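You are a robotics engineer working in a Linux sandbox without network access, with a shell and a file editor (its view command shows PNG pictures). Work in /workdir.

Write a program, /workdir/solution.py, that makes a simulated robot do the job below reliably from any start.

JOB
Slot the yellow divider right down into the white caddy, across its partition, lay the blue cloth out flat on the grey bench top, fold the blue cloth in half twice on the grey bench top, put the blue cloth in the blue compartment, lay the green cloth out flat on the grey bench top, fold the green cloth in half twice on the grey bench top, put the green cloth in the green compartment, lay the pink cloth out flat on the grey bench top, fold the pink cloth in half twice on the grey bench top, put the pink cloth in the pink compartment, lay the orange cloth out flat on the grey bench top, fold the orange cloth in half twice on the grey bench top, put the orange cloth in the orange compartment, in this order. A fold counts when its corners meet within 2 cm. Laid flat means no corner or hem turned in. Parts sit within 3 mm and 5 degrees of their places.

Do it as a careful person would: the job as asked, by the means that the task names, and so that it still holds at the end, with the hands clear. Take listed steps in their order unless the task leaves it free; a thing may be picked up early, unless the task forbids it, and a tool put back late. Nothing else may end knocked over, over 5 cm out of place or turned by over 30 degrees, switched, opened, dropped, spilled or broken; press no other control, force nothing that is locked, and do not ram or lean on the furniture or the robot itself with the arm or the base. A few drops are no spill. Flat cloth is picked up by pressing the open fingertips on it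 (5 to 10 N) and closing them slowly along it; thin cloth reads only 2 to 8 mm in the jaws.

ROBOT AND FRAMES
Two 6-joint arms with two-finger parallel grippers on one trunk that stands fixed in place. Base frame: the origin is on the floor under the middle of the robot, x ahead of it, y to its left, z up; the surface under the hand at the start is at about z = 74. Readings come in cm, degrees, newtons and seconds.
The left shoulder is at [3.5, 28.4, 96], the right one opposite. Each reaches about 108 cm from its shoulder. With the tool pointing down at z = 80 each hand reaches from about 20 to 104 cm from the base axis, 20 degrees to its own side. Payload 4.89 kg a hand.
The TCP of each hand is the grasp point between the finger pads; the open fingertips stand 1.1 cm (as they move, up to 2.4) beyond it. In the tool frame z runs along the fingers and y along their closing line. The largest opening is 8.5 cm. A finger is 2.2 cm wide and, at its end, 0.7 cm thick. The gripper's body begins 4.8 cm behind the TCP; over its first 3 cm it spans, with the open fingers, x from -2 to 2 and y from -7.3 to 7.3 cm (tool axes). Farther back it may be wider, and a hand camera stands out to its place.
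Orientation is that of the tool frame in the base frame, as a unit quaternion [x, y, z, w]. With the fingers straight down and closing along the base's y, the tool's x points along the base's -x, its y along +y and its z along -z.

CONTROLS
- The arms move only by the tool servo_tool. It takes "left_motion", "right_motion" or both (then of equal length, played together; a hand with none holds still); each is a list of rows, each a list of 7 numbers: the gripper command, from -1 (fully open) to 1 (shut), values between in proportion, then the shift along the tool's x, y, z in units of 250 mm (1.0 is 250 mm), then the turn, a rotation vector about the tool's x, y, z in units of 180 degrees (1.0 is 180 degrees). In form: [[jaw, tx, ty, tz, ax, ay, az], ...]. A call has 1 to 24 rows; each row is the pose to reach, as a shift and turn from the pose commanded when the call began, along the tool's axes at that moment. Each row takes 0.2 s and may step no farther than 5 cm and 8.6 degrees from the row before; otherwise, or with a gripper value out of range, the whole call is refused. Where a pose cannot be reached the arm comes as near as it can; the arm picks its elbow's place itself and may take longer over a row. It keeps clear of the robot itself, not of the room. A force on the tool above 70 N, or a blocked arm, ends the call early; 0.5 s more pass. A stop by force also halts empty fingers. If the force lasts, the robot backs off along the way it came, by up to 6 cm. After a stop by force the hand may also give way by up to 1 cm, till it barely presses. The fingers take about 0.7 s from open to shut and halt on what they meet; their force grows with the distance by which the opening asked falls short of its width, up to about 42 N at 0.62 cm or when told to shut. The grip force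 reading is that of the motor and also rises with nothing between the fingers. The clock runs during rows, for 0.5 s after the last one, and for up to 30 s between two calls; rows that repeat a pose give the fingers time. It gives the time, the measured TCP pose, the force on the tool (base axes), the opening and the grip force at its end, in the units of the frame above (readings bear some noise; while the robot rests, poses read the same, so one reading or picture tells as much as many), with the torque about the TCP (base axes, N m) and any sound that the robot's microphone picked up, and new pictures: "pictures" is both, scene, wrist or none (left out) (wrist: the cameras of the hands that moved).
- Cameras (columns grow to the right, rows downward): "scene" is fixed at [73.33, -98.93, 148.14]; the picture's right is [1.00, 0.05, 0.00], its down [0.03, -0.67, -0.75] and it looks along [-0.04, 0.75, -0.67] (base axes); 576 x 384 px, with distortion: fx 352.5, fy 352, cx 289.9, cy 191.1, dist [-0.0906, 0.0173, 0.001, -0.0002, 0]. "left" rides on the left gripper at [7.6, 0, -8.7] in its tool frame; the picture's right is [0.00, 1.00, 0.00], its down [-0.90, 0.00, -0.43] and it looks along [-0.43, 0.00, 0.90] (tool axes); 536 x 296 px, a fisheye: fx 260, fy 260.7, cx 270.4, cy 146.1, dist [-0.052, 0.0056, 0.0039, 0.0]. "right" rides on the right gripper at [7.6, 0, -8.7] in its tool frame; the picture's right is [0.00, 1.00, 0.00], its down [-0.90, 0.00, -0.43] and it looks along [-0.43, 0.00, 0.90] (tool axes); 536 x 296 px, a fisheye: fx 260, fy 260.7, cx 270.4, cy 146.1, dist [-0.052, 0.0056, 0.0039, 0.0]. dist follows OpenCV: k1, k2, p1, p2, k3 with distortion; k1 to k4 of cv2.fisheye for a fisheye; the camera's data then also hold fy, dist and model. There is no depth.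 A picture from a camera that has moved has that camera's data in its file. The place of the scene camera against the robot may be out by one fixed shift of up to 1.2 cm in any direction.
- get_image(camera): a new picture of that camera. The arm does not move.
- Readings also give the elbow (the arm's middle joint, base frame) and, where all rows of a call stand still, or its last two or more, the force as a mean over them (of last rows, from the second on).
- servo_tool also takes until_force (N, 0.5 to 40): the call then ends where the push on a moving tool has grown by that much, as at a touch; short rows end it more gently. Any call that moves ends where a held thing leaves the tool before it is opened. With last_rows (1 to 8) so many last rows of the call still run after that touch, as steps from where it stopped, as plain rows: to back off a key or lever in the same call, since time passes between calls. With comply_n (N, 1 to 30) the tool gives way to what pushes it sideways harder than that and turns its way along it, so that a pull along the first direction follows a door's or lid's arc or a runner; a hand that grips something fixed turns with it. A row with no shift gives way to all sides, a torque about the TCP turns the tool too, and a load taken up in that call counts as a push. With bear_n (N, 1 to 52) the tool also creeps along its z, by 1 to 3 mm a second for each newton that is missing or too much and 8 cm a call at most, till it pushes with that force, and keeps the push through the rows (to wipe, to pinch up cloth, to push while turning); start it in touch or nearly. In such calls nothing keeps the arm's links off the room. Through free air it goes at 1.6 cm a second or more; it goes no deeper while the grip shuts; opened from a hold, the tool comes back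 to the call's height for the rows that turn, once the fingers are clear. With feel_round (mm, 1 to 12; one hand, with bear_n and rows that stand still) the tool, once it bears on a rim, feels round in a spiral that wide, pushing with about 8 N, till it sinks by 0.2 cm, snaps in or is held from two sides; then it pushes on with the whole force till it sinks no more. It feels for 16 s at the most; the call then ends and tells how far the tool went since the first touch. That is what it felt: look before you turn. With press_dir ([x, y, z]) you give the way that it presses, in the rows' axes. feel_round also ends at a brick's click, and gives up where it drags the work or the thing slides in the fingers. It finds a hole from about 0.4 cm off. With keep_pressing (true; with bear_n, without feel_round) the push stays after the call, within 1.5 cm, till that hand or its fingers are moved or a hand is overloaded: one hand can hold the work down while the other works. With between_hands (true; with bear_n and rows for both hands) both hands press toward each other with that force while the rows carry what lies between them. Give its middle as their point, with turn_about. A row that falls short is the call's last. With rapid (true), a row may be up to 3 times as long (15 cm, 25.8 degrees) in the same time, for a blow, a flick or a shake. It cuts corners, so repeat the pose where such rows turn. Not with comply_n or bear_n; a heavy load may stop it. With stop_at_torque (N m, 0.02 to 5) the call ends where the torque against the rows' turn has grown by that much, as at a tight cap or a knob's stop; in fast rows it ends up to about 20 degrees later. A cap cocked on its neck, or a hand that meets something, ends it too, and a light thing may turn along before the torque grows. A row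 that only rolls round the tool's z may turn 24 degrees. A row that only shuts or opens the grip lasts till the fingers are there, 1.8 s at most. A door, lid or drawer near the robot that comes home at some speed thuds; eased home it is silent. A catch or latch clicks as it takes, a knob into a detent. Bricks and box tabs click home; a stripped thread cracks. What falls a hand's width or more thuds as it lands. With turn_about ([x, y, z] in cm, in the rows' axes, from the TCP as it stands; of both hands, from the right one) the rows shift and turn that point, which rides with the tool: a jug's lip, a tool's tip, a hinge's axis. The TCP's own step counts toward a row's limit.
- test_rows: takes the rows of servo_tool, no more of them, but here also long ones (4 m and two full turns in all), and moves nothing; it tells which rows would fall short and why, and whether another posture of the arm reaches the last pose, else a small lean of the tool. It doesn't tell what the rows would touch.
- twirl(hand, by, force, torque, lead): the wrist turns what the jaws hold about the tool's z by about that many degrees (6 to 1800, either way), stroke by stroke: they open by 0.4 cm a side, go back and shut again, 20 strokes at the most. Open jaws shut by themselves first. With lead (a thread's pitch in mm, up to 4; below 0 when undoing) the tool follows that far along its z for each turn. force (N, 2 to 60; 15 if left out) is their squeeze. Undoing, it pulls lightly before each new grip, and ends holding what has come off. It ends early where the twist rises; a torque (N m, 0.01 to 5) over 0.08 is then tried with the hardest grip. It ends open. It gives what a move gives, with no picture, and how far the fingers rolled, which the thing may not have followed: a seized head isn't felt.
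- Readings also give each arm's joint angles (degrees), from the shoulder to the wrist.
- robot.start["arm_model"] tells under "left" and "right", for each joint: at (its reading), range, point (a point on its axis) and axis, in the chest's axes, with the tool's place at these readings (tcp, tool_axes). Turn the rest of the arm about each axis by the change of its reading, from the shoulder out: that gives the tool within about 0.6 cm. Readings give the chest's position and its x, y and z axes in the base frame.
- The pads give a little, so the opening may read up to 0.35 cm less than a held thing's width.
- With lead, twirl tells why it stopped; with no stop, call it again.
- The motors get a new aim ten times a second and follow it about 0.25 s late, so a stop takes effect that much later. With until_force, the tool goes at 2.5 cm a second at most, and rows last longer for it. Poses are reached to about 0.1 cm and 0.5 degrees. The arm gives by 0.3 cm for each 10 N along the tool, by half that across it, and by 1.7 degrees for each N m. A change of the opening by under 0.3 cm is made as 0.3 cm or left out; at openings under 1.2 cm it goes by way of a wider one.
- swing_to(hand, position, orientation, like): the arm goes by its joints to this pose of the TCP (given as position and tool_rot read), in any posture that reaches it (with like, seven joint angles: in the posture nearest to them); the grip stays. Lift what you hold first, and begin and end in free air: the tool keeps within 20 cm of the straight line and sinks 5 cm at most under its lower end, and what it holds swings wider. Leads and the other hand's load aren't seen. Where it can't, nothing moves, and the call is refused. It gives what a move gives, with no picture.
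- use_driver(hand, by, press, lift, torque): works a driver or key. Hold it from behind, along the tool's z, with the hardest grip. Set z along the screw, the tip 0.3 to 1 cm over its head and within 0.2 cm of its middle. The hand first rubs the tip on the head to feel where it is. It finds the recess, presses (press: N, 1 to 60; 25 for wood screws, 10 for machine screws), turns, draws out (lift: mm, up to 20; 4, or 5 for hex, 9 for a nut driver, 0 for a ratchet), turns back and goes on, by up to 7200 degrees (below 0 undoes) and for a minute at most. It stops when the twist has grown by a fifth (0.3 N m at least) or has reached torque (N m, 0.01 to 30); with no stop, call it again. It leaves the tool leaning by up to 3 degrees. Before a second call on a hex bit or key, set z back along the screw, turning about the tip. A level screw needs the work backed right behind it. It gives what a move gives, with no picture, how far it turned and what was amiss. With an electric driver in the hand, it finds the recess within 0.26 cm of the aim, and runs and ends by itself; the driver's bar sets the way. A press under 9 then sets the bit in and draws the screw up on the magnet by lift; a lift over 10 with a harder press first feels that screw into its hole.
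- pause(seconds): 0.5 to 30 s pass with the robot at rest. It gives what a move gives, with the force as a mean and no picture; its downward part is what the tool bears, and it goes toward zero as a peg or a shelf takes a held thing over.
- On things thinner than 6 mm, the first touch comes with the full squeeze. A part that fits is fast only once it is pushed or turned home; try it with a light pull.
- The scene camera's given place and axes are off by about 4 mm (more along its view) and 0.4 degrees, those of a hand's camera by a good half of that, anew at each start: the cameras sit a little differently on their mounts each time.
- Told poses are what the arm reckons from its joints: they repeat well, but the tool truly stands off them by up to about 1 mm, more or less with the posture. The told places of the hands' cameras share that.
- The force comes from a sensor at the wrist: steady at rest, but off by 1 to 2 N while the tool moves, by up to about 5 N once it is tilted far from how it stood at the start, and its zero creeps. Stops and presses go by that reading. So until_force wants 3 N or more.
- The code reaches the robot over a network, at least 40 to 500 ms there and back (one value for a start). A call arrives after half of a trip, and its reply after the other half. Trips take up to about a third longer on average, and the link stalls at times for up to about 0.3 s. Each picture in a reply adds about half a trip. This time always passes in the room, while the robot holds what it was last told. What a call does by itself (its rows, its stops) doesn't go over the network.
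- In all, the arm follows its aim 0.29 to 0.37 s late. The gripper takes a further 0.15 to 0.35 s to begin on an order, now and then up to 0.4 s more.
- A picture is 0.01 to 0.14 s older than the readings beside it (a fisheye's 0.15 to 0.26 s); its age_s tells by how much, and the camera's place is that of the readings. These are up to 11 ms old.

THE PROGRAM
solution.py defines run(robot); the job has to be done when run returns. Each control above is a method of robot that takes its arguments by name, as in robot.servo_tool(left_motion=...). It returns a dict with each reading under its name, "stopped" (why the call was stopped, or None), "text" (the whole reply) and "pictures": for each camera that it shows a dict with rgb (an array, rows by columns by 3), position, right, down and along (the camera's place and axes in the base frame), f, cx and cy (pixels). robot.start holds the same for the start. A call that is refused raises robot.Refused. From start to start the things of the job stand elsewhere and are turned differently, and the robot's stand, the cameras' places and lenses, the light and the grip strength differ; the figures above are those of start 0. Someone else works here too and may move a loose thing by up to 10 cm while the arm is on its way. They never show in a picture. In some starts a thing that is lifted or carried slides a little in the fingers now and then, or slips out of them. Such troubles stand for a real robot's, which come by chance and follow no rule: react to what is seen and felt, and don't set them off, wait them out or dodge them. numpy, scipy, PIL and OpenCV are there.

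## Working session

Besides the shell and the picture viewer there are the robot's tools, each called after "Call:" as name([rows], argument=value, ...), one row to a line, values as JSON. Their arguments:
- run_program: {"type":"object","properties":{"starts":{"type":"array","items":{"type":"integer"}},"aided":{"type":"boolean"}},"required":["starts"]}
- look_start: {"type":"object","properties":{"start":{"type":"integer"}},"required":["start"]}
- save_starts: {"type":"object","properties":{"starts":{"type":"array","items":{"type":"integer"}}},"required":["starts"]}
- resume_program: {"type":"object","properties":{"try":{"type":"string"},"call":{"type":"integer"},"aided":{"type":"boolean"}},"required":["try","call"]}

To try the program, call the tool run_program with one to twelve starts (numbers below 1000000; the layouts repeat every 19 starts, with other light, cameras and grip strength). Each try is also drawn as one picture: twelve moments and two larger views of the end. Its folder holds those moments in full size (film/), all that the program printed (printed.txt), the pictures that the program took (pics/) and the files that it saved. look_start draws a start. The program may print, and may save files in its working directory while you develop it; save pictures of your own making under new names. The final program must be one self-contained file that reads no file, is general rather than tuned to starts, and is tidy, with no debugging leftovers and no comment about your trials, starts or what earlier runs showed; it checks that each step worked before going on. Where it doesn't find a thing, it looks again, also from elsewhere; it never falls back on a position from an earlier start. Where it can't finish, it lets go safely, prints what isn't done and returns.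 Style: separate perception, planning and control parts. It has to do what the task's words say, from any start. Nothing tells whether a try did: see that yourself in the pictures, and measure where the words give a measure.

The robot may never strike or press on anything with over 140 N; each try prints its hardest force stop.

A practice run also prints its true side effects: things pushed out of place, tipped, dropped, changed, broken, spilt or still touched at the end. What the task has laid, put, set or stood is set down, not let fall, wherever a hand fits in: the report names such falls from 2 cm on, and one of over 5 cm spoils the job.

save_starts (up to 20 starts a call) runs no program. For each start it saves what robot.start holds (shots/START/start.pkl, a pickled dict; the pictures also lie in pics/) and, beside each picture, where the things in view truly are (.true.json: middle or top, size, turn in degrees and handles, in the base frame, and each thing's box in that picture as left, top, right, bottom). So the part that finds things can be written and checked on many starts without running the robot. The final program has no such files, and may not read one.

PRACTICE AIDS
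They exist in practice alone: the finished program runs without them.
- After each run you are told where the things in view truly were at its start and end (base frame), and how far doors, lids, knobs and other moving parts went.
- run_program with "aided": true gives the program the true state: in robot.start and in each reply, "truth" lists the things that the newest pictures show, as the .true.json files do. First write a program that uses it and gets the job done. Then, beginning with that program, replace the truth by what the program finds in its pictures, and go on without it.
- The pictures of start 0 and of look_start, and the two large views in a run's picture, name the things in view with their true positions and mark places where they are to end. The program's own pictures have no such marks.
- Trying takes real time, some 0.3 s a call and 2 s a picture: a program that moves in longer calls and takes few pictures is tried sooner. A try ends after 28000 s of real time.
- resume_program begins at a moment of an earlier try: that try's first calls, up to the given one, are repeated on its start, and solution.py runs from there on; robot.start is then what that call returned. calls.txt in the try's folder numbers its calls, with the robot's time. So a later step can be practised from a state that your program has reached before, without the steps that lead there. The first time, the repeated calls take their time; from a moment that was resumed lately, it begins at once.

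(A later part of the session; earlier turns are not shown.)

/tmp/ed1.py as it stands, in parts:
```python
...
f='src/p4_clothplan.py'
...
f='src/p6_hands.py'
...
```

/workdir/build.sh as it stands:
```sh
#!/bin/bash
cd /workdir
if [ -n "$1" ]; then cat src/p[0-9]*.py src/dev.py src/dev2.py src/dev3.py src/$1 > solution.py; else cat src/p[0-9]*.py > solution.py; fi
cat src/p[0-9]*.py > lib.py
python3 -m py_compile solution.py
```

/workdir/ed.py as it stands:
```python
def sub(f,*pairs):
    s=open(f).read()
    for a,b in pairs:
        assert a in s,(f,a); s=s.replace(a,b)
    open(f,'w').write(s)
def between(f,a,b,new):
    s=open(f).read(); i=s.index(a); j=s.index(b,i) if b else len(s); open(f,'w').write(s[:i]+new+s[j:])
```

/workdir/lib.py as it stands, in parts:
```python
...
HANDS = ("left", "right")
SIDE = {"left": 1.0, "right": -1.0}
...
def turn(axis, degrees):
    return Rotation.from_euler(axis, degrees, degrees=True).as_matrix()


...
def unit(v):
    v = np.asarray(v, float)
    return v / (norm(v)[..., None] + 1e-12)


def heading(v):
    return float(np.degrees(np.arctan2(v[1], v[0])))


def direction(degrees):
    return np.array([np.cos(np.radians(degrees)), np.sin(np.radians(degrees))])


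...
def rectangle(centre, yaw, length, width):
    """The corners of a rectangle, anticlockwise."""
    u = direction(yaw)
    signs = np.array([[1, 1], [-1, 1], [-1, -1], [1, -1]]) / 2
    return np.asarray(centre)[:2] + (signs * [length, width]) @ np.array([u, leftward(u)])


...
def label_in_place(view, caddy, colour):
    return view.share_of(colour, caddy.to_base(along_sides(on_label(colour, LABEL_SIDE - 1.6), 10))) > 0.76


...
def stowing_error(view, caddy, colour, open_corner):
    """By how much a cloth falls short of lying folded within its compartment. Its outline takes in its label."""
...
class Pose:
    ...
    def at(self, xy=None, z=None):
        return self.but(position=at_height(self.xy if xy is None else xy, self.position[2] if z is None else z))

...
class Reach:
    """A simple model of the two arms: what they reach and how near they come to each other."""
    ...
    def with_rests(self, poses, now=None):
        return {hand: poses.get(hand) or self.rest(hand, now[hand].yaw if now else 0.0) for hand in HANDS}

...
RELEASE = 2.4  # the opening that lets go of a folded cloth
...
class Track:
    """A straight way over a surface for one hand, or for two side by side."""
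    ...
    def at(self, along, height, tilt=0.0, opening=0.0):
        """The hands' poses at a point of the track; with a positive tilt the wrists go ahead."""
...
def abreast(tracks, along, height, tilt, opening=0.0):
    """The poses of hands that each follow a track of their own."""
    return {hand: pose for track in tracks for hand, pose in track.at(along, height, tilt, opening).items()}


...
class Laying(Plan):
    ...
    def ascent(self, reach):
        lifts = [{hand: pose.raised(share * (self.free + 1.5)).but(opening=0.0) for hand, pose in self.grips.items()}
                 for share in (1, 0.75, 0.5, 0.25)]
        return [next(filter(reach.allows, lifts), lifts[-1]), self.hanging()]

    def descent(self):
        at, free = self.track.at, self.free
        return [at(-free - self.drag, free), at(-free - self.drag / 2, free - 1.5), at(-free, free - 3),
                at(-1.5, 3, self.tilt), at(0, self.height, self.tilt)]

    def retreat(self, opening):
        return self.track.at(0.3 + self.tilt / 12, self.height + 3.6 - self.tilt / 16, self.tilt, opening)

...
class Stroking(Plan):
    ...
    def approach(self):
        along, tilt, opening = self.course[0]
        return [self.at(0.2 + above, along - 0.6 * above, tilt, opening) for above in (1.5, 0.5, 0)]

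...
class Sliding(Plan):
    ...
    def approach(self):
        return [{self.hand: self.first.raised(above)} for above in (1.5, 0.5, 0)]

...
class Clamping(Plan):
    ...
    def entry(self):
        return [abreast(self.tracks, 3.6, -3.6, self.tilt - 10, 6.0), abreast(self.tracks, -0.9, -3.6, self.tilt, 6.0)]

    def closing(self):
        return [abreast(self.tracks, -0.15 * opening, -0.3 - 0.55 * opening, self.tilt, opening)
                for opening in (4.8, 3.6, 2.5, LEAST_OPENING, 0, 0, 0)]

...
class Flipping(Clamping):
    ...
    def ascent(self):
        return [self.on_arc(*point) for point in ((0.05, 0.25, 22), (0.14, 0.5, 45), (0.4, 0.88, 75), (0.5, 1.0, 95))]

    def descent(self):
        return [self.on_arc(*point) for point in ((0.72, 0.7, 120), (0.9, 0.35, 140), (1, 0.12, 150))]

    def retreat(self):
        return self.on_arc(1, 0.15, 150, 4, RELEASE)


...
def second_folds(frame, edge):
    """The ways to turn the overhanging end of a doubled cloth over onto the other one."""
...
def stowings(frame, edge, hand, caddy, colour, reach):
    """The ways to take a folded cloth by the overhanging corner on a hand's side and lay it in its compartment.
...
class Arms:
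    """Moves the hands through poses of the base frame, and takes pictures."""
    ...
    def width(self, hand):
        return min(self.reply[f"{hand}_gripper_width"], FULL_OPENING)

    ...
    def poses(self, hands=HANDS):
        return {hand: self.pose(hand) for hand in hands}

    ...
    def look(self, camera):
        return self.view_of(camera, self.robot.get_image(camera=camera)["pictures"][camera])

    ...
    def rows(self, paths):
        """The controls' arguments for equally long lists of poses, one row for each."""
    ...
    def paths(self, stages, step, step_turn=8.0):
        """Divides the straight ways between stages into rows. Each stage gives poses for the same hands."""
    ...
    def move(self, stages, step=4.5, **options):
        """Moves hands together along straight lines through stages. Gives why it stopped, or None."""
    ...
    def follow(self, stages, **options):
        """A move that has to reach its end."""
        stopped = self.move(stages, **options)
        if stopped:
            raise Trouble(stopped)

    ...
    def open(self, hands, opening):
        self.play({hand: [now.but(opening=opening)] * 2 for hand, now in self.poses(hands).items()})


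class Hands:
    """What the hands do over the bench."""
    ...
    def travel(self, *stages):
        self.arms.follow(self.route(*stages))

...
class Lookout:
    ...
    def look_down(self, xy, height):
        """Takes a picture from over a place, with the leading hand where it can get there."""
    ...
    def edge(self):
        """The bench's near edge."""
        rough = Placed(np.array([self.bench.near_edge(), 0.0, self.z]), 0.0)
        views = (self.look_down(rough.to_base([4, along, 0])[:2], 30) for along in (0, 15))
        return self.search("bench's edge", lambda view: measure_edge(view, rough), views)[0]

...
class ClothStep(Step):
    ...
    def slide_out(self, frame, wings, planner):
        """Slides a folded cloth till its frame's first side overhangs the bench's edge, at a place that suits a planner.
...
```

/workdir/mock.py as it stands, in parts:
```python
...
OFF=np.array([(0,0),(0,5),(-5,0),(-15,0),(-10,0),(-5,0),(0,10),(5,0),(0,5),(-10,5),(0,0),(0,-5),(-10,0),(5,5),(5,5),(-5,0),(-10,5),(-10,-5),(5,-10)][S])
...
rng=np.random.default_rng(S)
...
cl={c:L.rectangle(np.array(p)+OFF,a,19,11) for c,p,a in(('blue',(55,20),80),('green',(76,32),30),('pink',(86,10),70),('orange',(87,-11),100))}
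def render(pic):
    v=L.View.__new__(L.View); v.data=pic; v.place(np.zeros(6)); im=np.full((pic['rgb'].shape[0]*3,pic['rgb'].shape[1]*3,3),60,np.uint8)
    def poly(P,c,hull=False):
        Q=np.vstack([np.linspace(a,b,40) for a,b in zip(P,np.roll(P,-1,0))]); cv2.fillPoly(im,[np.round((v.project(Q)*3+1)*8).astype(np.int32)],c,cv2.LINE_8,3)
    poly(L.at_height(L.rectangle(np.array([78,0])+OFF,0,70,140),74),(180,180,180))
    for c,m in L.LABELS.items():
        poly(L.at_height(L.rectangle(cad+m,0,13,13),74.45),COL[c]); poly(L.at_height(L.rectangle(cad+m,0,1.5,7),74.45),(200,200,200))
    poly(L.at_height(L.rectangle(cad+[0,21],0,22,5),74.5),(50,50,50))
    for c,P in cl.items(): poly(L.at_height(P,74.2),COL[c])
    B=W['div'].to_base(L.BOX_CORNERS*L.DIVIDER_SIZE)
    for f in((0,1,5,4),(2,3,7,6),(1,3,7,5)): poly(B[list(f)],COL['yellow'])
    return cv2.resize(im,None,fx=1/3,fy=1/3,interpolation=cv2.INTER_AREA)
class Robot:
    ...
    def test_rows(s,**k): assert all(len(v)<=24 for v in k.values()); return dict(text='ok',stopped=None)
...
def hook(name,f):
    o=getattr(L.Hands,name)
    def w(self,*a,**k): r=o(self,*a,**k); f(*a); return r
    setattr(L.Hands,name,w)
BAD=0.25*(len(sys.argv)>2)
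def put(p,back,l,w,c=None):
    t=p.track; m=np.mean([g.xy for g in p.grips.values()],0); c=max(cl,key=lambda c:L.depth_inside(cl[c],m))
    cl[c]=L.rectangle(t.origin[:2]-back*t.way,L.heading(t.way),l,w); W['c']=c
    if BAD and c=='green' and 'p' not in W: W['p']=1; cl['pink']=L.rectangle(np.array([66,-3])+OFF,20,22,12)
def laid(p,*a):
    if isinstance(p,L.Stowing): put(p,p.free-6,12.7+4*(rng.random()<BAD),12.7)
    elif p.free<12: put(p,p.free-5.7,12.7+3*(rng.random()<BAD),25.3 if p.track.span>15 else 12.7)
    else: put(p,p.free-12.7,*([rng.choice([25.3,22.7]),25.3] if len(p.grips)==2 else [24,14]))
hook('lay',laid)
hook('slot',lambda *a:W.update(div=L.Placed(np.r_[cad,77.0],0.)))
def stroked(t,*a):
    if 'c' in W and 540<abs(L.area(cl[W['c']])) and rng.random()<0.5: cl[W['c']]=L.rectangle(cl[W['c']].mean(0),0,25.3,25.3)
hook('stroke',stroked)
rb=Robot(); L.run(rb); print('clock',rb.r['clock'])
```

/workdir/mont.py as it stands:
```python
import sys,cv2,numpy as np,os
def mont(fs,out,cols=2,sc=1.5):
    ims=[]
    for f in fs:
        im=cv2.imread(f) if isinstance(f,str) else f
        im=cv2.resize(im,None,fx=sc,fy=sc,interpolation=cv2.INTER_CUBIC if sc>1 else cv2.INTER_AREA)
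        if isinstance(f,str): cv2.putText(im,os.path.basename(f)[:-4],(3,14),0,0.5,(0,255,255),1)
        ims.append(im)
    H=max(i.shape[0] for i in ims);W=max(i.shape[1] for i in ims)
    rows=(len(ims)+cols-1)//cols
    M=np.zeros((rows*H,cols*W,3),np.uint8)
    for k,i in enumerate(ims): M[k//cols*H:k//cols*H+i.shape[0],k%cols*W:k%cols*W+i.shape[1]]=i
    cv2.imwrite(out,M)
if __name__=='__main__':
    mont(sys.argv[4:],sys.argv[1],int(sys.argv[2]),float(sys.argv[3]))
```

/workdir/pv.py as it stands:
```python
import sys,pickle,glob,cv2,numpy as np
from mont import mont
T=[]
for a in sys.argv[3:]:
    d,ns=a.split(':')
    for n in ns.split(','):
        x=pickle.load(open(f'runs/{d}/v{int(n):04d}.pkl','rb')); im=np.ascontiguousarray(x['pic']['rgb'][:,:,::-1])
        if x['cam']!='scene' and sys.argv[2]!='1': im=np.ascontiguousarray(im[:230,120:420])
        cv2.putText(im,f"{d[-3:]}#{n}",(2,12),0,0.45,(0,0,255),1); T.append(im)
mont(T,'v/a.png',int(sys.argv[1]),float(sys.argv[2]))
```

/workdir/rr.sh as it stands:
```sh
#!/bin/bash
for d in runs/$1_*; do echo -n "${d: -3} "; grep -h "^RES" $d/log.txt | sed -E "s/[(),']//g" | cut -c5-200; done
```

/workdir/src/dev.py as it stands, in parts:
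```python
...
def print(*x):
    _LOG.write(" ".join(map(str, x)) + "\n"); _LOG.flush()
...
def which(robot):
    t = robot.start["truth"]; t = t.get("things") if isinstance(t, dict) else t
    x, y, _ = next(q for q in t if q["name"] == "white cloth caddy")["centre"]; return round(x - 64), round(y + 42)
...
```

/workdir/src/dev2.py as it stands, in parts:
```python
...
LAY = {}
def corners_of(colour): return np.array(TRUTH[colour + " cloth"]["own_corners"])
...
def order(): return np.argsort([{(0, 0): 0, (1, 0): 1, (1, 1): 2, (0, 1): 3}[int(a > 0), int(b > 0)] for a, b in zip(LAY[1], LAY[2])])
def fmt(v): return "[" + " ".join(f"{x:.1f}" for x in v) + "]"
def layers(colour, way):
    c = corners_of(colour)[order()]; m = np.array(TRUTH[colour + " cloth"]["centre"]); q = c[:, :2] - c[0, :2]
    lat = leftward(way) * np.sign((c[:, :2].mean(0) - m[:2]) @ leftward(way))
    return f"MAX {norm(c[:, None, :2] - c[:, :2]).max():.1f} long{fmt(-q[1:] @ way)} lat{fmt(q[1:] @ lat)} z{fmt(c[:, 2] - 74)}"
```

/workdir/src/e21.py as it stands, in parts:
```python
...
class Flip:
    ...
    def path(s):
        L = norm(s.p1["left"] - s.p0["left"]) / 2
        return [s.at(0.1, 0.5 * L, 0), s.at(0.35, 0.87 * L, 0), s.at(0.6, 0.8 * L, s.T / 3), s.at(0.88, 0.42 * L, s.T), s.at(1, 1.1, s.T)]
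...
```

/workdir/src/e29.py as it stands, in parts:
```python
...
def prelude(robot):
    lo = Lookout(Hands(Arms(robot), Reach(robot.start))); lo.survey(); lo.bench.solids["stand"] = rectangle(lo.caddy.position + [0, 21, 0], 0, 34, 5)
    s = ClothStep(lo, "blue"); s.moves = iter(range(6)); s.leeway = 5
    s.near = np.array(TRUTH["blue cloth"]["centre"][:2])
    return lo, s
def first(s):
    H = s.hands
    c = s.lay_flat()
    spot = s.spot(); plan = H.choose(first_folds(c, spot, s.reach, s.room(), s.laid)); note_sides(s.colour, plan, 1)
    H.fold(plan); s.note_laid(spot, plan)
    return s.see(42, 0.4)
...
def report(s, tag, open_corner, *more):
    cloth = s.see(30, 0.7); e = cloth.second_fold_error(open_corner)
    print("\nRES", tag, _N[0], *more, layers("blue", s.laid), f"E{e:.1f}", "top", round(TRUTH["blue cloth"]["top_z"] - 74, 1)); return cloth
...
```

```bash
cd /workdir && cat > src/x31.py <<'E'
def explore(robot):
    H = Hands(Arms(robot), Reach(robot.start)); A, R = H.arms, H.reach
    H.travel(R.with_rests({}, A.poses()))
    def test(*stages):
        r = robot.test_rows(**A.rows(A.paths(list(stages), 100, 120)))
        return "".join(h[0] + ("" if "body" in r["text"] else "!") for h in HANDS if f"{h} hand would fall short" in r) or "."
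    def least(f):
        lo, hi = 20., 44.
        for _ in range(4):
            m = (lo + hi) / 2
            if f(m) == ".": hi = m
            else: lo = m
        return hi
    def pose(xe, y, slant, tilt, phi, spin):
        way = -direction(slant); t = Track(np.array([xe - 1.6, y, 74.]), way, {"right": slant + spin}, -1, 0, phi)
        return t.at(0, -0.3, tilt, 6)
    for tilt, phi in ((60, 0), (60, 20), (60, 35), (50, 0), (50, 20), (50, 35)):
        print("RES flip", tilt, phi, *[f"{y}:{least(lambda x: test(pose(x, y - 4, 85, tilt, phi, -90)))}" for y in (-8, -3, 2, 8)])
    for slant, tilt, spin in itertools.product((50, 65), (58, 46), (-90, 90)):
        print("RES stow", slant, tilt, spin, *[f"{y}:{least(lambda x: test(pose(x, y - 4, slant, tilt, 0, spin)))}" for y in (5, 13, 21)], "phi20", *[f"{y}:{least(lambda x: test(pose(x, y - 4, slant, tilt, 20, spin)))}" for y in (5, 13)])
    for tilt in (60, 50):
        print("RES near", tilt, *[f"{u}" + test(abreast([Track(np.array([50, SIDE[h] * (6.4 - u), 80.]), direction(95 * SIDE[h]), {h: 5 * SIDE[h]}) for h in HANDS], 0, 0, tilt, 6.5)) for u in (2.8, 3.1, 3.4, 3.7)])
def trial(robot):
    global ACROSS
    k = OFFS.index(which(robot))
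    if k == 3: return explore(robot)
    lo, s = prelude(robot); H, A = s.hands, s.arms
    ACROSS = (0,) if k % 2 else (-60, -45, 45, 60)
    doubled = first(s); edge = lo.edge; xe = 42.5 + OFFS[k][0]
    def state(tag, *hands):
        for h in hands: A.look(h)
        c = corners_of("blue") - [xe, 0, 74]
        print("\nRES  ", tag, _N[0], *[A.width(h) for h in hands], *map(fmt, c[order()] if 2 in LAY else c))
    print("\nRES edge", round(edge.position[0] - xe, 2), round(edge.yaw, 1), "way", round(heading(s.laid))); state("doubled")
    frames = [np.roll(doubled.frame, -k, 0) for k in np.argsort(doubled.sides)[:2]]; frame = min(frames, key=lambda frame: frame[:2, 0].sum())
    open_corner = unit([1, np.sign((frame[1] - frame[0]) @ s.laid)])
    plan = s.slide_out(frame, 21, lambda frame: second_folds(frame, edge))
    LAY[2] = corners_of("blue")[:, 0] - xe - 9; state("slid")
    H.travel(plan.approach()); A.follow(plan.entry(), step=0.5, until_force=8); state("entry", *HANDS)
    A.follow(plan.closing()); state("shut", *HANDS)
    A.follow(plan.ascent(), step=2.7); A.look("right")
    A.follow(plan.descent(), step=2); state("down", *HANDS)
    A.open(HANDS, RELEASE); A.move([plan.retreat()], step=1)
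    s.laid = direction(0); cloth = report(s, "FLIP", open_corner)
    hand, caddy = "right", lo.caddy
    frame = np.roll(cloth.frame, 1 - np.argmax(cloth.frame @ open_corner), 0)
    plan = s.slide_out(frame, 10, lambda frame: stowings(frame, edge, hand, caddy, "blue", s.reach)); state("slid")
    H.travel(plan.approach()); A.follow(plan.entry(), step=0.5, until_force=8); A.look(hand)
    A.follow(plan.closing()); state("shut", hand)
    A.follow(plan.ascent(), step=2.7); label_in_place(A.look(hand), caddy, "blue"); A.look("scene")
    d = plan.descent(); A.follow(d[:2], step=2); A.look(hand); A.follow(d[2:], step=2); A.look(hand); w = A.width(hand)
    A.open([hand], RELEASE); A.move([plan.retreat()], step=1)
    mid = plan.goal.origin[:2]; E = stowing_error(lo.look_down(mid, 30), caddy, "blue", plan.goal.way)
    print("\nRES END", _N[0], w, layers("blue", direction(0)), round(TRUTH["blue cloth"]["top_z"] - 74, 1), f"E{E:.1f}", fmt(np.array(TRUTH["blue cloth"]["centre"][:2]) - mid))
E
cat src/eh.txt src/x31.py > src/e31.py
python3 - <<'E'
import sys; sys.path.insert(0,'.')
from ed import *
between('mock.py','def laid(p,*a):',"hook('slot'",'''def laid(p,*a):
    if p.free<12: put(p,p.free-5.7,12.7+3*(rng.random()<BAD),25.3)
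    else: put(p,p.free-12.7,*([rng.choice([25.3,22.7]),25.3] if len(p.grips)==2 else [24,14]))
hook('lay',laid)
_ch=L.Hands.choose
def choose(self,plans): W['plan']=p=_ch(self,plans); return p
L.Hands.choose=choose
_op=L.Arms.open
def opened(self,hands,o):
    _op(self,hands,o); p=W.get('plan')
    if isinstance(p,L.Flipping): cl[W['c']]=L.rectangle(np.mean([g.origin for g in p.goals],0)-[5.1,0,0],0,12.7+3*(rng.random()<BAD),12.7)
    if isinstance(p,L.Stowing): cl[W['c']]=L.rectangle(p.goal.origin,0,12.7+4*(rng.random()<BAD),12.7)
L.Arms.open=opened
''')
sub('mock.py',("def stroked(t,*a):\n","def stroked(t,*a):\n    if isinstance(t,L.Sliding): cl[W['c']]=(cl[W['c']]-t.first.xy)@L.turn('z',t.last.yaw-t.first.yaw)[:2,:2].T+t.last.xy\n"),("np.array([78,0])+OFF","np.array([77.5,0])+OFF"))
E
./build.sh e31.py && for l in 0 1 3; do python3 mock.py $l && grep -h "^RES" /tmp/mock/log.txt | cut -c1-160 | tail -4; done
```

```text
clock 75.6
RES            ~~~~~~~~~~~^^^^^^^^^^^^^^^^^^^^^^^^^^^^^^^^^^^^ TypeError: first_folds() takes 4 positional arguments but 5 were given 
clock 63.5
RES            ~~~~~~~~~~~^^^^^^^^^^^^^^^^^^^^^^^^^^^^^^^^^^^^ TypeError: first_folds() takes 4 positional arguments but 5 were given 
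clock 3.1
RES stow 65 46 -90 5:21.5 13:21.5 21:21.5 phi20 5:21.5 13:21.5
RES stow 65 46 90 5:21.5 13:21.5 21:21.5 phi20 5:21.5 13:21.5
RES near 60 2.8. 3.1. 3.4. 3.7.
RES near 50 2.8. 3.1. 3.4. 3.7.
```

```bash
cd /workdir && sed -i 's/first_folds(c, spot, s.reach, s.room()/first_folds(c, spot, s.room()/' src/eh.txt && cat src/eh.txt src/x31.py > src/e31.py && ./build.sh e31.py && for l in 0 1 7 18; do python3 mock.py $l && grep -hE "^(RES|PLAN)" /tmp/mock/log.txt | cut -c1-160 | tail -$((l==0?16:2)); done
```

```text
clock 187.1
PLAN 27 [('l', 67.7, 14.5, -90.0, 0.0), ('r', 67.7, -6.5, 90.0, 0.0)] | st0/-0
PLAN 33 [('l', 61.2, 14.7, -90.0, 0.0), ('r', 61.2, -6.7, 90.0, 0.0)] | 2 way120  t35 
RES edge 0.0 0.0 way 120
RES   doubled 47 [2.4 2.7 0.1] [8.7 -8.3 0.1] [30.6 4.3 0.1] [24.3 15.3 0.1]
PLAN 47 [('r', 59.1, 3.6, -60.0, 0.0)] | slide-30
PLAN 53 [('l', 40.6, 9.0, 6.3, -0.0), ('r', 40.6, 1.0, -6.3, -0.0)] | clamp60/-96
RES   slid 54 [-3.3 11.4 0.1] [-3.3 -1.3 0.1] [22.0 -1.3 0.1] [22.0 11.4 0.1]
RES   entry 59 6.0 6.0 [-3.3 11.4 0.1] [-3.3 -1.3 0.1] [22.0 -1.3 0.1] [22.0 11.4 0.1]
RES   shut 62 0.6 0.6 [-3.3 11.4 0.1] [-3.3 -1.3 0.1] [22.0 -1.3 0.1] [22.0 11.4 0.1]
RES   down 67 0.6 0.6 [-3.3 11.4 0.1] [-3.3 -1.3 0.1] [22.0 -1.3 0.1] [22.0 11.4 0.1]
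RES FLIP 73 M 18.0 18.0 [0.0 12.7 12.7][12.7 12.7 0.0] z[0.1 0.1 0.1 0.1] E-0.7 top 1
PLAN 73 [('r', 58.1, 6.5, 90.0, 0.0)] | slide-90
PLAN 80 [('r', 41.2, -4.0, -40.0, 0.0)] | clamp58/-130
RES   slid 81 [9.4 -6.3 0.1] [9.4 6.4 0.1] [-3.3 6.4 0.1] [-3.3 -6.3 0.1]
RES   shut 86 0.6 [9.4 -6.3 0.1] [9.4 6.4 0.1] [-3.3 6.4 0.1] [-3.3 -6.3 0.1]
RES END 98 0.6 M 18.0 18.0 [0.0 12.7 12.7][12.7 12.7 0.0] z[0.1 0.1 0.1 0.1] 1 E-1.0 [0.0 0.0]
clock 173.8
RES   shut 78 0.6 [9.4 -6.3 0.1] [9.4 6.4 0.1] [-3.3 6.4 0.1] [-3.3 -6.3 0.1]
RES END 90 0.6 M 18.0 18.0 [0.0 12.7 12.7][12.7 12.7 0.0] z[0.1 0.1 0.1 0.1] 1 E-1.0 [0.0 0.0]
clock 214.3
RES   shut 95 0.6 [9.4 6.4 0.1] [-3.3 6.4 0.1] [-3.3 -6.3 0.1] [9.4 -6.3 0.1]
RES END 107 0.6 M 18.0 18.0 [0.0 -12.7 -12.7][-12.7 -12.7 0.0] z[0.1 0.1 0.1 0.1] 1 E-1.0 [0.0 0.0]
clock 193.5
RES   shut 87 0.6 [9.4 6.4 0.1] [9.4 -6.3 0.1] [-3.3 -6.3 0.1] [-3.3 6.4 0.1]
RES END 99 0.6 M 18.0 18.0 [0.0 -12.7 -12.7][12.7 12.7 0.0] z[0.1 0.1 0.1 0.1] 1 E-1.0 [0.0 0.0]
```

Call:
run_program(starts=[209,229,215,216,220,212], aided=true)

```text
start 209: the program ran to its end; ended at 234 s after 112 calls; force stops 0; side effects: none; picture: runs/043_start209/film.png
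truly, at the start (base frame, cm): yellow divider middle [64.0, -21.0, 77.2], turned -90.0 degrees; blue cloth middle [54.8, 20.2, 75.8], its own corners [[59.8, 21.9, 74.1], [52.1, 24.3, 74.1], [45.1, 11.2, 74.3], [65.0, 14.9, 74.1]], 36% lying open; grey bench top top [70.0, -12.7, 74.0], turned -90.0 degrees; blue compartment top [55.6, -33.6, 74.4], turned -90.0 degrees; green cloth middle [74.4, 30.7, 75.7], its own corners [[78.0, 31.1, 74.1], [74.8, 24.8, 74.1], [80.7, 28.3, 77.3], [77.4, 41.4, 74.1]], 24% lying open; green compartment top [55.6, -50.4, 74.4], turned -90.0 degrees; pink cloth middle [86.8, 13.5, 75.4], its own corners [[82.6, 21.9, 74.1], [83.2, 12.2, 74.1], [92.4, 2.2, 74.1], [97.4, 11.3, 74.5]], 29% lying open; pink compartment top [72.4, -33.6, 74.4], turned -90.0 degrees; orange cloth middle [86.2, -12.5, 75.5], its own corners [[84.2, -3.5, 74.1], [90.4, -11.4, 74.1], [91.0, -22.7, 74.5], [74.4, -9.6, 74.1]], 38% lying open; orange compartment top [72.4, -50.4, 74.4], turned -90.0 degrees; white cloth caddy middle [64.0, -42.0, 76.0], turned -90.0 degrees; divider stand middle [64.0, -21.0, 75.1], turned -90.0 degrees
truly, at the end (base frame, cm): yellow divider middle [64.0, -21.0, 77.2], turned -90.0 degrees; blue cloth middle [54.3, -32.6, 75.1], its own corners [[48.0, -27.6, 75.4], [60.1, -39.3, 75.5], [48.4, -26.6, 78.2], [49.6, -26.5, 76.2]], 28% lying open; grey bench top top [70.0, -12.7, 74.0], turned -90.0 degrees; blue compartment top [55.6, -33.6, 74.4], turned -90.0 degrees; green cloth middle [74.4, 30.7, 75.7], its own corners [[78.0, 31.1, 74.1], [74.8, 24.8, 74.1], [80.7, 28.3, 77.3], [77.4, 41.4, 74.1]], 24% lying open; green compartment top [55.6, -50.4, 74.4], turned -90.0 degrees; pink cloth middle [86.8, 13.5,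 75.3], its own corners [[82.6, 21.9, 74.1], [83.2, 12.2, 74.1], [92.4, 2.2, 74.1], [97.4, 11.3, 74.5]], 29% lying open; pink compartment top [72.4, -33.6, 74.4], turned -90.0 degrees; orange cloth middle [86.2, -12.5, 75.5], its own corners [[84.2, -3.5, 74.1], [90.4, -11.4, 74.1], [91.0, -22.7, 74.5], [74.4, -9.6, 74.1]], 38% lying open; orange compartment top [72.4, -50.4, 74.4], turned -90.0 degrees; white cloth caddy middle [64.0, -42.0, 76.0], turned -90.0 degrees; divider stand middle [64.0, -21.0, 75.1], turned -90.0 degrees

start 229: the program ran to its end; ended at 237 s after 100 calls; force stops 0; side effects: none; picture: runs/043_start229/film.png
truly, at the start (base frame, cm): yellow divider middle [64.0, -16.0, 77.2], turned -90.0 degrees; blue cloth middle [54.8, 25.2, 75.8], its own corners [[59.8, 26.9, 74.1], [52.1, 29.3, 74.1], [45.1, 16.2, 74.3], [65.0, 19.9, 74.1]], 36% lying open; grey bench top top [70.0, -7.7, 74.0], turned -90.0 degrees; blue compartment top [55.6, -28.6, 74.4], turned -90.0 degrees; green cloth middle [74.2, 36.4, 75.7], its own corners [[77.2, 35.9, 74.1], [71.4, 27.7, 76.2], [79.7, 33.1, 78.0], [76.8, 47.6, 74.1]], 25% lying open; green compartment top [55.6, -45.4, 74.4], turned -90.0 degrees; pink cloth middle [90.0, 17.8, 75.4], its own corners [[85.2, 23.8, 74.1], [84.4, 16.0, 74.1], [97.6, 8.1, 74.1], [98.3, 11.3, 74.2]], 26% lying open; pink compartment top [72.4, -28.6, 74.4], turned -90.0 degrees; orange cloth middle [86.2, -7.5, 75.5], its own corners [[84.2, 1.5, 74.1], [90.4, -6.4, 74.1], [91.0, -17.7, 74.5], [74.4, -4.6, 74.1]], 38% lying open; orange compartment top [72.4, -45.4, 74.4], turned -90.0 degrees; divider stand middle [64.0, -16.0, 75.1], turned -90.0 degrees; white cloth caddy middle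 [64.0, -37.0, 76.0], turned -90.0 degrees
truly, at the end (base frame, cm): yellow divider middle [64.0, -16.0, 77.2], turned -90.0 degrees; blue cloth middle [53.6, -27.3, 75.2], its own corners [[48.5, -25.1, 74.5], [58.1, -31.1, 76.8], [49.2, -20.6, 75.5], [49.5, -20.8, 74.5]], 24% lying open; grey bench top top [70.0, -7.7, 74.0], turned -90.0 degrees; blue compartment top [55.6, -28.6, 74.4], turned -90.0 degrees; green cloth middle [74.2, 36.4, 75.7], its own corners [[77.2, 35.9, 74.1], [71.4, 27.7, 76.2], [79.7, 33.1, 78.0], [76.8, 47.6, 74.1]], 25% lying open; green compartment top [55.6, -45.4, 74.4], turned -90.0 degrees; pink cloth middle [90.0, 17.8, 75.4], its own corners [[85.2, 23.8, 74.1], [84.4, 16.0, 74.1], [97.6, 8.1, 74.1], [98.3, 11.3, 74.2]], 26% lying open; pink compartment top [72.4, -28.6, 74.4], turned -90.0 degrees; orange cloth middle [86.2, -7.5, 75.5], its own corners [[84.2, 1.5, 74.1], [90.4, -6.4, 74.1], [91.0, -17.7, 74.5], [74.4, -4.6, 74.1]], 38% lying open; orange compartment top [72.4, -45.4, 74.4], turned -90.0 degrees; white cloth caddy middle [64.0, -37.0, 76.0], turned -90.0 degrees; divider stand middle [64.0, -16.0, 75.1], turned -90.0 degrees

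start 215: the program ran to its end; ended at 222 s after 100 calls; force stops 0; side effects: none; picture: runs/043_start215/film.png
truly, at the start (base frame, cm): yellow divider middle [64.0, -11.0, 77.2], turned -90.0 degrees; blue cloth middle [54.8, 30.2, 75.8], its own corners [[59.8, 31.9, 74.1], [52.1, 34.3, 74.1], [45.1, 21.2, 74.3], [65.0, 24.9, 74.1]], 36% lying open; grey bench top top [70.0, -2.7, 74.0], turned -90.0 degrees; blue compartment top [55.6, -23.6, 74.4], turned -90.0 degrees; green cloth middle [74.6, 41.8, 75.8], its own corners [[77.4, 41.0, 74.1], [74.8, 34.7, 75.9], [80.1, 39.5, 77.0], [76.5, 53.4, 74.1]], 23% lying open; green compartment top [55.6, -40.4, 74.4], turned -90.0 degrees; pink cloth middle [87.3, 23.2, 75.5], its own corners [[83.5, 29.7, 74.1], [82.3, 21.4, 74.1], [92.1, 11.0, 74.1], [97.1, 23.5, 74.5]], 30% lying open; pink compartment top [72.4, -23.6, 74.4], turned -90.0 degrees; orange cloth middle [86.2, -2.5, 75.5], its own corners [[84.2, 6.5, 74.1], [90.4, -1.4, 74.1], [91.0, -12.7, 74.5], [74.4, 0.4, 74.1]], 38% lying open; orange compartment top [72.4, -40.4, 74.4], turned -90.0 degrees; divider stand middle [64.0, -11.0, 75.1], turned -90.0 degrees; white cloth caddy middle [64.0, -32.0, 76.0], turned -90.0 degrees
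truly, at the end (base frame, cm): yellow divider middle [64.1, -11.7, 77.2], turned -92.0 degrees; blue cloth middle [53.7, -23.0, 74.9], its own corners [[48.2, -18.7, 74.5], [48.6, -17.7, 77.2], [48.0, -16.9, 76.7], [48.8, -17.7, 76.2]], 26% lying open; grey bench top top [70.0, -2.7, 74.0], turned -90.0 degrees; blue compartment top [55.6, -23.6, 74.4], turned -90.0 degrees; green cloth middle [74.6, 41.8, 75.8], its own corners [[77.4, 41.0, 74.1], [74.8, 34.7, 75.9], [80.1, 39.5, 77.0], [76.5, 53.4, 74.1]], 23% lying open; green compartment top [55.6, -40.4, 74.4], turned -90.0 degrees; pink cloth middle [87.3, 23.2, 75.5], its own corners [[83.5, 29.7, 74.1], [82.3, 21.4, 74.1], [92.1, 11.0, 74.1], [97.1, 23.5, 74.5]], 30% lying open; pink compartment top [72.4, -23.6, 74.4], turned -90.0 degrees; orange cloth middle [86.2, -2.5, 75.5], its own corners [[84.2, 6.5, 74.1], [90.4, -1.4, 74.1], [91.0, -12.7, 74.5], [74.4, 0.4, 74.2]], 38% lying open; orange compartment top [72.4, -40.4, 74.4], turned -90.0 degrees; white cloth caddy middle [64.0, -32.0, 76.0], turned -90.0 degrees; divider stand middle [64.1, -11.5, 75.1], turned -92.0 degrees

start 216: the program ran to its end; ended at 195 s after 93 calls; force stops 0; side effects: none; picture: runs/043_start216/film.png
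truly, at the start (base frame, cm): yellow divider middle [69.0, -21.0, 77.2], turned -90.0 degrees; blue cloth middle [59.8, 20.2, 75.8], its own corners [[64.8, 21.9, 74.1], [57.1, 24.3, 74.1], [50.1, 11.2, 74.3], [70.0, 14.9, 74.1]], 36% lying open; grey bench top top [75.0, -12.7, 74.0], turned -90.0 degrees; blue compartment top [60.6, -33.6, 74.4], turned -90.0 degrees; green cloth middle [78.9, 31.6, 75.9], its own corners [[82.5, 31.7, 74.1], [79.4, 25.6, 77.6], [84.2, 27.3, 76.5], [82.5, 41.9, 74.1]], 23% lying open; green compartment top [60.6, -50.4, 74.4], turned -90.0 degrees; pink cloth middle [89.5, 9.6, 75.3], its own corners [[85.5, 15.8, 74.3], [85.7, 7.3, 74.1], [94.9, -1.4, 74.1], [100.4, 7.4, 74.3]], 29% lying open; pink compartment top [77.4, -33.6, 74.4], turned -90.0 degrees; orange cloth middle [91.2, -12.5, 75.5], its own corners [[89.2, -3.5, 74.1], [95.4, -11.4, 74.1], [96.0, -22.7, 74.5], [79.4, -9.6, 74.1]], 38% lying open; orange compartment top [77.4, -50.4, 74.4], turned -90.0 degrees; white cloth caddy middle [69.0, -42.0, 76.0], turned -90.0 degrees; divider stand middle [69.0, -21.0, 75.1], turned -90.0 degrees
truly, at the end (base frame, cm): yellow divider middle [69.0, -21.0, 77.2], turned -90.0 degrees; blue cloth middle [58.9, -32.8, 75.9], its own corners [[53.7, -28.1, 77.2], [63.6, -38.0, 74.5], [54.9, -25.9, 77.4], [53.6, -27.1, 76.7]], 25% lying open; grey bench top top [75.0, -12.7, 74.0], turned -90.0 degrees; blue compartment top [60.6, -33.6, 74.4], turned -90.0 degrees; green cloth middle [78.9, 31.6, 75.9], its own corners [[82.5, 31.7, 74.1], [79.4, 25.6, 77.6], [84.2, 27.3, 76.5], [82.5, 41.9, 74.1]], 23% lying open; green compartment top [60.6, -50.4, 74.4], turned -90.0 degrees; pink cloth middle [89.5, 9.6, 75.3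], its own corners [[85.5, 15.8, 74.3], [85.7, 7.3, 74.1], [94.9, -1.4, 74.1], [100.4, 7.4, 74.3]], 30% lying open; pink compartment top [77.4, -33.6, 74.4], turned -90.0 degrees; orange cloth middle [91.2, -12.5, 75.5], its own corners [[89.2, -3.4, 74.1], [95.4, -11.4, 74.1], [96.0, -22.7, 74.5], [79.4, -9.6, 74.1]], 38% lying open; orange compartment top [77.4, -50.4, 74.4], turned -90.0 degrees; white cloth caddy middle [69.0, -42.0, 76.0], turned -90.0 degrees; divider stand middle [69.0, -21.0, 75.1], turned -90.0 degrees

start 220: the program ran to its end; ended at 205 s after 98 calls; force stops 0; side effects: none; picture: runs/043_start220/film.png
truly, at the start (base frame, cm): yellow divider middle [64.0, -26.0, 77.2], turned -90.0 degrees; blue cloth middle [54.7, 15.2, 75.8], its own corners [[59.8, 16.9, 74.1], [52.1, 19.4, 74.1], [45.1, 6.2, 74.3], [65.0, 9.9, 74.1]], 36% lying open; grey bench top top [70.0, -17.7, 74.0], turned -90.0 degrees; blue compartment top [55.6, -38.6, 74.4], turned -90.0 degrees; green cloth middle [74.5, 26.7, 75.8], its own corners [[77.3, 26.2, 74.1], [75.3, 19.3, 74.4], [79.8, 23.8, 78.0], [75.1, 38.8, 74.1]], 23% lying open; green compartment top [55.6, -55.4, 74.4], turned -90.0 degrees; pink cloth middle [85.3, 7.6, 75.2], its own corners [[81.3, 14.0, 74.1], [80.4, 6.9, 74.1], [90.2, -4.0, 74.1], [94.1, 2.7, 75.3]], 25% lying open; pink compartment top [72.4, -38.6, 74.4], turned -90.0 degrees; orange cloth middle [86.2, -17.5, 75.5], its own corners [[84.2, -8.4, 74.1], [90.4, -16.4, 74.1], [91.0, -27.7, 74.5], [74.4, -14.6, 74.1]], 38% lying open; orange compartment top [72.4, -55.4, 74.4], turned -90.0 degrees; divider stand middle [64.0, -26.0, 75.1], turned -90.0 degrees; white cloth caddy middle [64.0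, -47.0, 76.0], turned -90.0 degrees
truly, at the end (base frame, cm): yellow divider middle [64.0, -26.0, 77.2], turned -90.0 degrees; blue cloth middle [53.7, -37.3, 74.8], its own corners [[47.5, -31.9, 74.7], [48.8, -32.3, 76.2], [48.6, -31.0, 75.7], [47.7, -31.8, 75.6]], 27% lying open; grey bench top top [70.0, -17.7, 74.0], turned -90.0 degrees; blue compartment top [55.6, -38.6, 74.4], turned -90.0 degrees; green cloth middle [74.5, 26.7, 75.8], its own corners [[77.3, 26.2, 74.1], [75.3, 19.3, 74.4], [79.8, 23.8, 78.0], [75.1, 38.8, 74.1]], 23% lying open; green compartment top [55.6, -55.4, 74.4], turned -90.0 degrees; pink cloth middle [85.3, 7.6, 75.2], its own corners [[81.3, 14.0, 74.1], [80.4, 6.9, 74.1], [90.2, -4.0, 74.1], [93.9, 2.4, 75.4]], 25% lying open; pink compartment top [72.4, -38.6, 74.4], turned -90.0 degrees; orange cloth middle [86.2, -17.5, 75.5], its own corners [[84.2, -8.4, 74.1], [90.4, -16.4, 74.1], [91.0, -27.7, 74.5], [74.4, -14.6, 74.1]], 38% lying open; orange compartment top [72.4, -55.4, 74.4], turned -90.0 degrees; white cloth caddy middle [64.0, -47.0, 76.0], turned -90.0 degrees; divider stand middle [64.0, -26.0, 75.1], turned -90.0 degrees

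start 212: the program ran to its end; ended at 86 s after 265 calls; force stops 0; side effects: none; picture: runs/043_start212/film.png
truly, at the start (base frame, cm): yellow divider middle [49.0, -21.0, 77.2], turned -90.0 degrees; blue cloth middle [39.7, 20.2, 75.8], its own corners [[44.8, 21.9, 74.1], [37.1, 24.3, 74.1], [30.1, 11.2, 74.3], [50.0, 14.9, 74.1]], 36% lying open; grey bench top top [55.0, -12.7, 74.0], turned -90.0 degrees; blue compartment top [40.6, -33.6, 74.4], turned -90.0 degrees; green cloth middle [60.5, 28.4, 75.6], its own corners [[64.4, 20.8, 74.1], [68.2, 32.6, 75.7], [51.0, 37.6, 74.1], [49.9, 19.9, 76.7]], 46% lying open; green compartment top [40.6, -50.4, 74.4], turned -90.0 degrees; pink cloth middle [67.0, 11.4, 75.5], its own corners [[63.3, 19.5, 74.1], [63.6, 12.1, 74.1], [72.3, -0.1, 74.1], [75.3, 4.7, 74.8]], 24% lying open; pink compartment top [57.4, -33.6, 74.4], turned -90.0 degrees; orange cloth middle [71.2, -12.5, 75.5], its own corners [[69.2, -3.4, 74.1], [75.4, -11.4, 74.1], [76.0, -22.7, 74.5], [59.4, -9.6, 74.1]], 38% lying open; orange compartment top [57.4, -50.4, 74.4], turned -90.0 degrees; white cloth caddy middle [49.0, -42.0, 76.0], turned -90.0 degrees; divider stand middle [49.0, -21.0, 75.1], turned -90.0 degrees
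truly, at the end (base frame, cm): yellow divider middle [49.0, -21.0, 77.2], turned -90.0 degrees; blue cloth middle [39.7, 20.2, 75.8], its own corners [[44.8, 21.9, 74.1], [37.1, 24.3, 74.1], [30.1, 11.2, 74.3], [50.0, 14.9, 74.1]], 36% lying open; grey bench top top [55.0, -12.7, 74.0], turned -90.0 degrees; blue compartment top [40.6, -33.6, 74.4], turned -90.0 degrees; green cloth middle [60.5, 28.4, 75.6], its own corners [[64.4, 20.8, 74.1], [68.2, 32.6, 75.7], [51.0, 37.6, 74.1], [49.9, 19.9, 76.7]], 46% lying open; green compartment top [40.6, -50.4, 74.4], turned -90.0 degrees; pink cloth middle [67.0, 11.4, 75.5], its own corners [[63.3, 19.5, 74.1], [63.6, 12.1, 74.1], [72.3, -0.1, 74.1], [75.3, 4.7, 74.8]], 24% lying open; pink compartment top [57.4, -33.6, 74.4], turned -90.0 degrees; orange cloth middle [71.2, -12.5, 75.5], its own corners [[69.2, -3.4, 74.1], [75.4, -11.4, 74.1], [76.0, -22.7, 74.5], [59.4, -9.6, 74.1]], 38% lying open; orange compartment top [57.4, -50.4, 74.4], turned -90.0 degrees; white cloth caddy middle [49.0, -42.0, 76.0], turned -90.0 degrees; divider stand middle [49.0, -21.0, 75.1], turned -90.0 degrees
```

```bash
cd /workdir; ./rr.sh 043
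```

```text
209 edge -0.09 -0.0 way -60
  doubled 54 [25.3 18.4 0.1] [3.5 5.2 0.9] [3.4 5.5 1.1] [25.1 18.0 1.2]
  slid 61 [-1.8 11.0 -2.1] [-1.6 10.7 -2.3] [22.3 11.3 0.1] [22.0 11.1 1.2]
  entry 66 6.09 5.97 [-1.8 11.0 -2.1] [-1.5 10.7 -2.3] [22.3 11.3 0.1] [22.0 11.1 1.2]
  shut 69 0.17 0.2 [-1.9 10.1 0.8] [-0.9 8.6 -0.8] [22.2 11.2 0.1] [21.8 11.0 1.3]
  down 74 0.17 0.2 [20.5 10.0 2.4] [8.6 -1.2 1.4] [22.0 11.3 0.1] [21.7 11.2 0.8]
FLIP 78 M 18.4 18.5 [-13.9 -0.3 -0.1][-12.1 -0.4 -0.1] z[1.3 1.9 0.3 0.1] E1.4 top 2.6
  slid 95 [-3.1 -5.9 -0.9] [10.9 5.1 1.5] [-2.0 -5.8 -3.1] [-2.5 -5.7 -2.5]
  shut 100 0.35 [-3.5 -6.1 3.0] [7.0 4.8 1.2] [-0.8 -4.4 0.1] [-1.8 -4.6 0.7]
END 112 0.32 M 17.3 17.5 [12.1 0.4 1.6][-11.7 1.0 1.1] z[1.5 4.2 2.2 1.4] 4.2 E-0.1 [-1.3 0.9]
212 flip 60 0 -8:36.5 -3:36.5 2:33.5 8:32.0
flip 60 20 -8:32.0 -3:30.5 2:29.0 8:27.5
flip 60 35 -8:27.5 -3:26.0 2:24.5 8:24.5
flip 50 0 -8:36.5 -3:33.5 2:30.5 8:26.0
flip 50 20 -8:30.5 -3:27.5 2:24.5 8:21.5
flip 50 35 -8:26.0 -3:23.0 2:21.5 8:21.5
stow 50 58 -90 5:42.5 13:42.5 21:41.0 phi20 5:41.0 13:38.0
stow 50 58 90 5:44.0 13:42.5 21:41.0 phi20 5:41.0 13:39.5
stow 50 46 -90 5:33.5 13:27.5 21:27.5 phi20 5:32.0 13:26.0
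stow 50 46 90 5:27.5 13:27.5 21:27.5 phi20 5:35.0 13:29.0
stow 65 58 -90 5:39.5 13:38.0 21:36.5 phi20 5:35.0 13:35.0
stow 65 58 90 5:39.5 13:38.0 21:38.0 phi20 5:39.5 13:35.0
stow 65 46 -90 5:32.0 13:24.5 21:24.5 phi20 5:27.5 13:24.5
stow 65 46 90 5:32.0 13:24.5 21:24.5 phi20 5:35.0 13:26.0
near 60 2.8. 3.1. 3.4. 3.7.
near 50 2.8. 3.1. 3.4. 3.7.
215 edge 0.03 -0.3 way 0
  doubled 45 [11.6 23.6 0.1] [11.7 -1.9 0.6] [11.2 -2.2 0.7] [11.1 22.8 0.5]
  slid 52 [-1.8 13.7 -2.0] [-1.6 13.2 -1.9] [22.9 13.6 0.1] [22.1 14.1 0.5]
  entry 56 6.03 6.03 [-1.8 13.6 -2.0] [-1.6 13.2 -2.0] [22.9 13.6 0.1] [22.1 14.1 0.5]
  shut 59 0.28 0.24 [-2.4 13.5 1.6] [-1.9 12.2 0.8] [22.9 13.6 0.1] [22.1 14.1 0.5]
  down 64 0.28 0.24 [21.8 13.4 3.6] [21.8 12.1 2.7] [22.7 13.5 0.1] [22.2 13.7 0.6]
FLIP 70 M 1.3 1.5 [-0.1 0.8 -0.2][-0.6 0.3 0.2] z[1.3 0.5 0.2 0.1] E-0.1 top 1.9
  slid 83 [-2.7 3.2 -1.3] [-2.5 4.2 0.0] [-1.7 3.6 -1.3] [-1.8 3.4 -0.9]
  shut 88 0.52 [-3.4 3.9 2.2] [-3.2 3.8 2.3] [-0.3 3.8 0.2] [-1.7 4.1 1.0]
END 100 0.36 M 1.8 2.9 [0.4 -0.2 0.6][1.0 1.8 1.0] z[3.2 2.7 2.2 0.5] 3.2 E-0.2 [-1.9 0.8]
216 edge -0.1 -0.0 way -60
  doubled 44 [25.3 17.8 0.1] [3.5 4.5 1.0] [3.3 5.0 1.0] [24.9 17.6 0.3]
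  slid 51 [-1.3 10.9 -2.4] [-1.4 10.5 -2.6] [22.2 10.8 0.1] [21.7 10.9 0.3]
  entry 55 5.99 5.92 [-1.4 10.7 -2.4] [-1.5 10.4 -2.5] [22.2 10.8 0.1] [21.7 10.9 0.3]
  shut 58 0.2 0.23 [-1.6 10.1 0.8] [-1.6 9.2 -2.4] [22.0 10.8 0.1] [21.4 10.9 0.3]
  down 63 0.2 0.23 [20.4 9.8 2.4] [11.7 0.8 2.6] [21.7 11.1 0.1] [21.3 10.9 0.3]
FLIP 67 M 14.4 14.6 [-10.3 -0.1 -0.2][-10.1 -0.7 -0.1] z[2.3 1.9 0.3 0.1] E0.2 top 2.4
  slid 75 [-3.1 -5.5 -1.2] [7.5 3.1 2.2] [-1.9 -5.9 -2.6] [-2.2 -5.8 -2.2]
  shut 81 0.56 [-3.7 -5.3 2.3] [6.5 2.7 2.2] [-0.9 -4.6 0.4] [-1.6 -4.6 0.7]
END 93 0.36 M 14.9 15.2 [9.9 1.2 -0.1][-9.9 2.2 1.0] z[0.5 3.4 2.7 3.2] 5.6 Einf [-1.6 0.7]
220 edge 0.13 0.1 way -60
  doubled 45 [25.6 18.3 0.1] [3.6 5.3 0.8] [3.3 5.5 1.1] [25.1 16.4 1.7]
  slid 52 [-1.6 6.4 -2.0] [-1.6 6.0 -2.0] [22.8 6.0 0.1] [21.4 4.6 1.7]
  entry 56 6.0 5.96 [-1.6 6.4 -2.0] [-1.5 6.0 -2.0] [22.8 6.0 0.1] [21.4 4.6 1.7]
  shut 59 0.28 0.28 [-1.7 5.2 1.0] [-1.8 4.6 0.6] [22.7 6.0 0.1] [21.3 4.5 1.7]
  down 64 0.32 0.28 [21.3 5.0 2.6] [21.6 4.1 2.5] [22.8 5.9 0.1] [21.8 4.5 1.3]
FLIP 68 M 1.6 2.3 [-0.5 0.5 -0.6][-1.5 -0.8 -0.3] z[1.8 1.8 1.1 0.1] E-0.4 top 1.9
  slid 81 [-3.0 -6.0 -0.1] [-2.3 -5.3 0.4] [-1.7 -6.8 -0.8] [-1.8 -6.6 0.2]
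  shut 86 0.44 [-3.2 -6.2 2.5] [-2.5 -6.2 2.2] [-1.7 -6.4 1.5] [-2.1 -6.9 2.2]
END 98 0.39 M 1.4 2.0 [1.3 1.1 0.2][-0.4 0.9 0.1] z[2.2 1.7 1.6 0.7] 2.3 E0.1 [-2.0 1.4]
229 edge -0.1 0.0 way 0
  doubled 45 [12.6 20.7 0.1] [12.7 -4.8 0.9] [12.4 -4.8 1.0] [12.3 20.1 0.2]
  slid 52 [-1.7 13.7 -2.1] [-1.6 13.4 -2.3] [22.6 13.2 0.1] [21.9 13.5 0.2]
  entry 56 6.03 6.11 [-1.7 13.7 -2.1] [-1.6 13.3 -2.3] [22.6 13.2 0.1] [21.9 13.5 0.2]
  shut 59 0.21 0.31 [-1.6 12.7 0.9] [-1.8 11.8 -2.1] [22.3 13.2 0.1] [21.7 13.5 0.2]
  down 64 0.21 0.31 [20.9 12.4 2.5] [12.5 2.5 2.6] [22.3 13.3 0.1] [21.8 13.5 0.3]
FLIP 70 M 14.7 14.8 [-9.9 -0.1 -0.3][-10.8 -0.5 0.2] z[2.4 1.7 0.2 0.1] E-0.1 top 3.2
  slid 82 [-3.0 -5.6 -1.9] [6.6 4.4 2.2] [-1.6 -5.6 -3.3] [-2.0 -5.8 -2.9]
  shut 88 0.39 [-3.3 -4.4 1.6] [2.6 3.8 2.4] [-0.1 -4.8 -0.1] [-1.1 -4.5 0.4]
END 100 0.36 M 13.8 13.8 [9.6 0.7 1.0][-6.0 4.5 4.3] z[2.8 1.5 0.5 0.5] 3.7 E2.4 [-1.9 1.3]
```

```bash
cd /workdir; python3 pv.py 3 1 043_start229:52,55,58 043_start215:55,58,61 043_start215:63,70,83
```

```text
Traceback (most recent call last):
  File "/workdir/pv.py", line 7, in <module>
    x=pickle.load(open(f'runs/{d}/v{int(n):04d}.pkl','rb')); im=np.ascontiguousarray(x['pic']['rgb'][:,:,::-1])
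                  ~~~~^^^^^^^^^^^^^^^^^^^^^^^^^^^^^^^^^^^^
FileNotFoundError: [Errno 2] No such file or directory: 'runs/043_start229/v0052.pkl'
```

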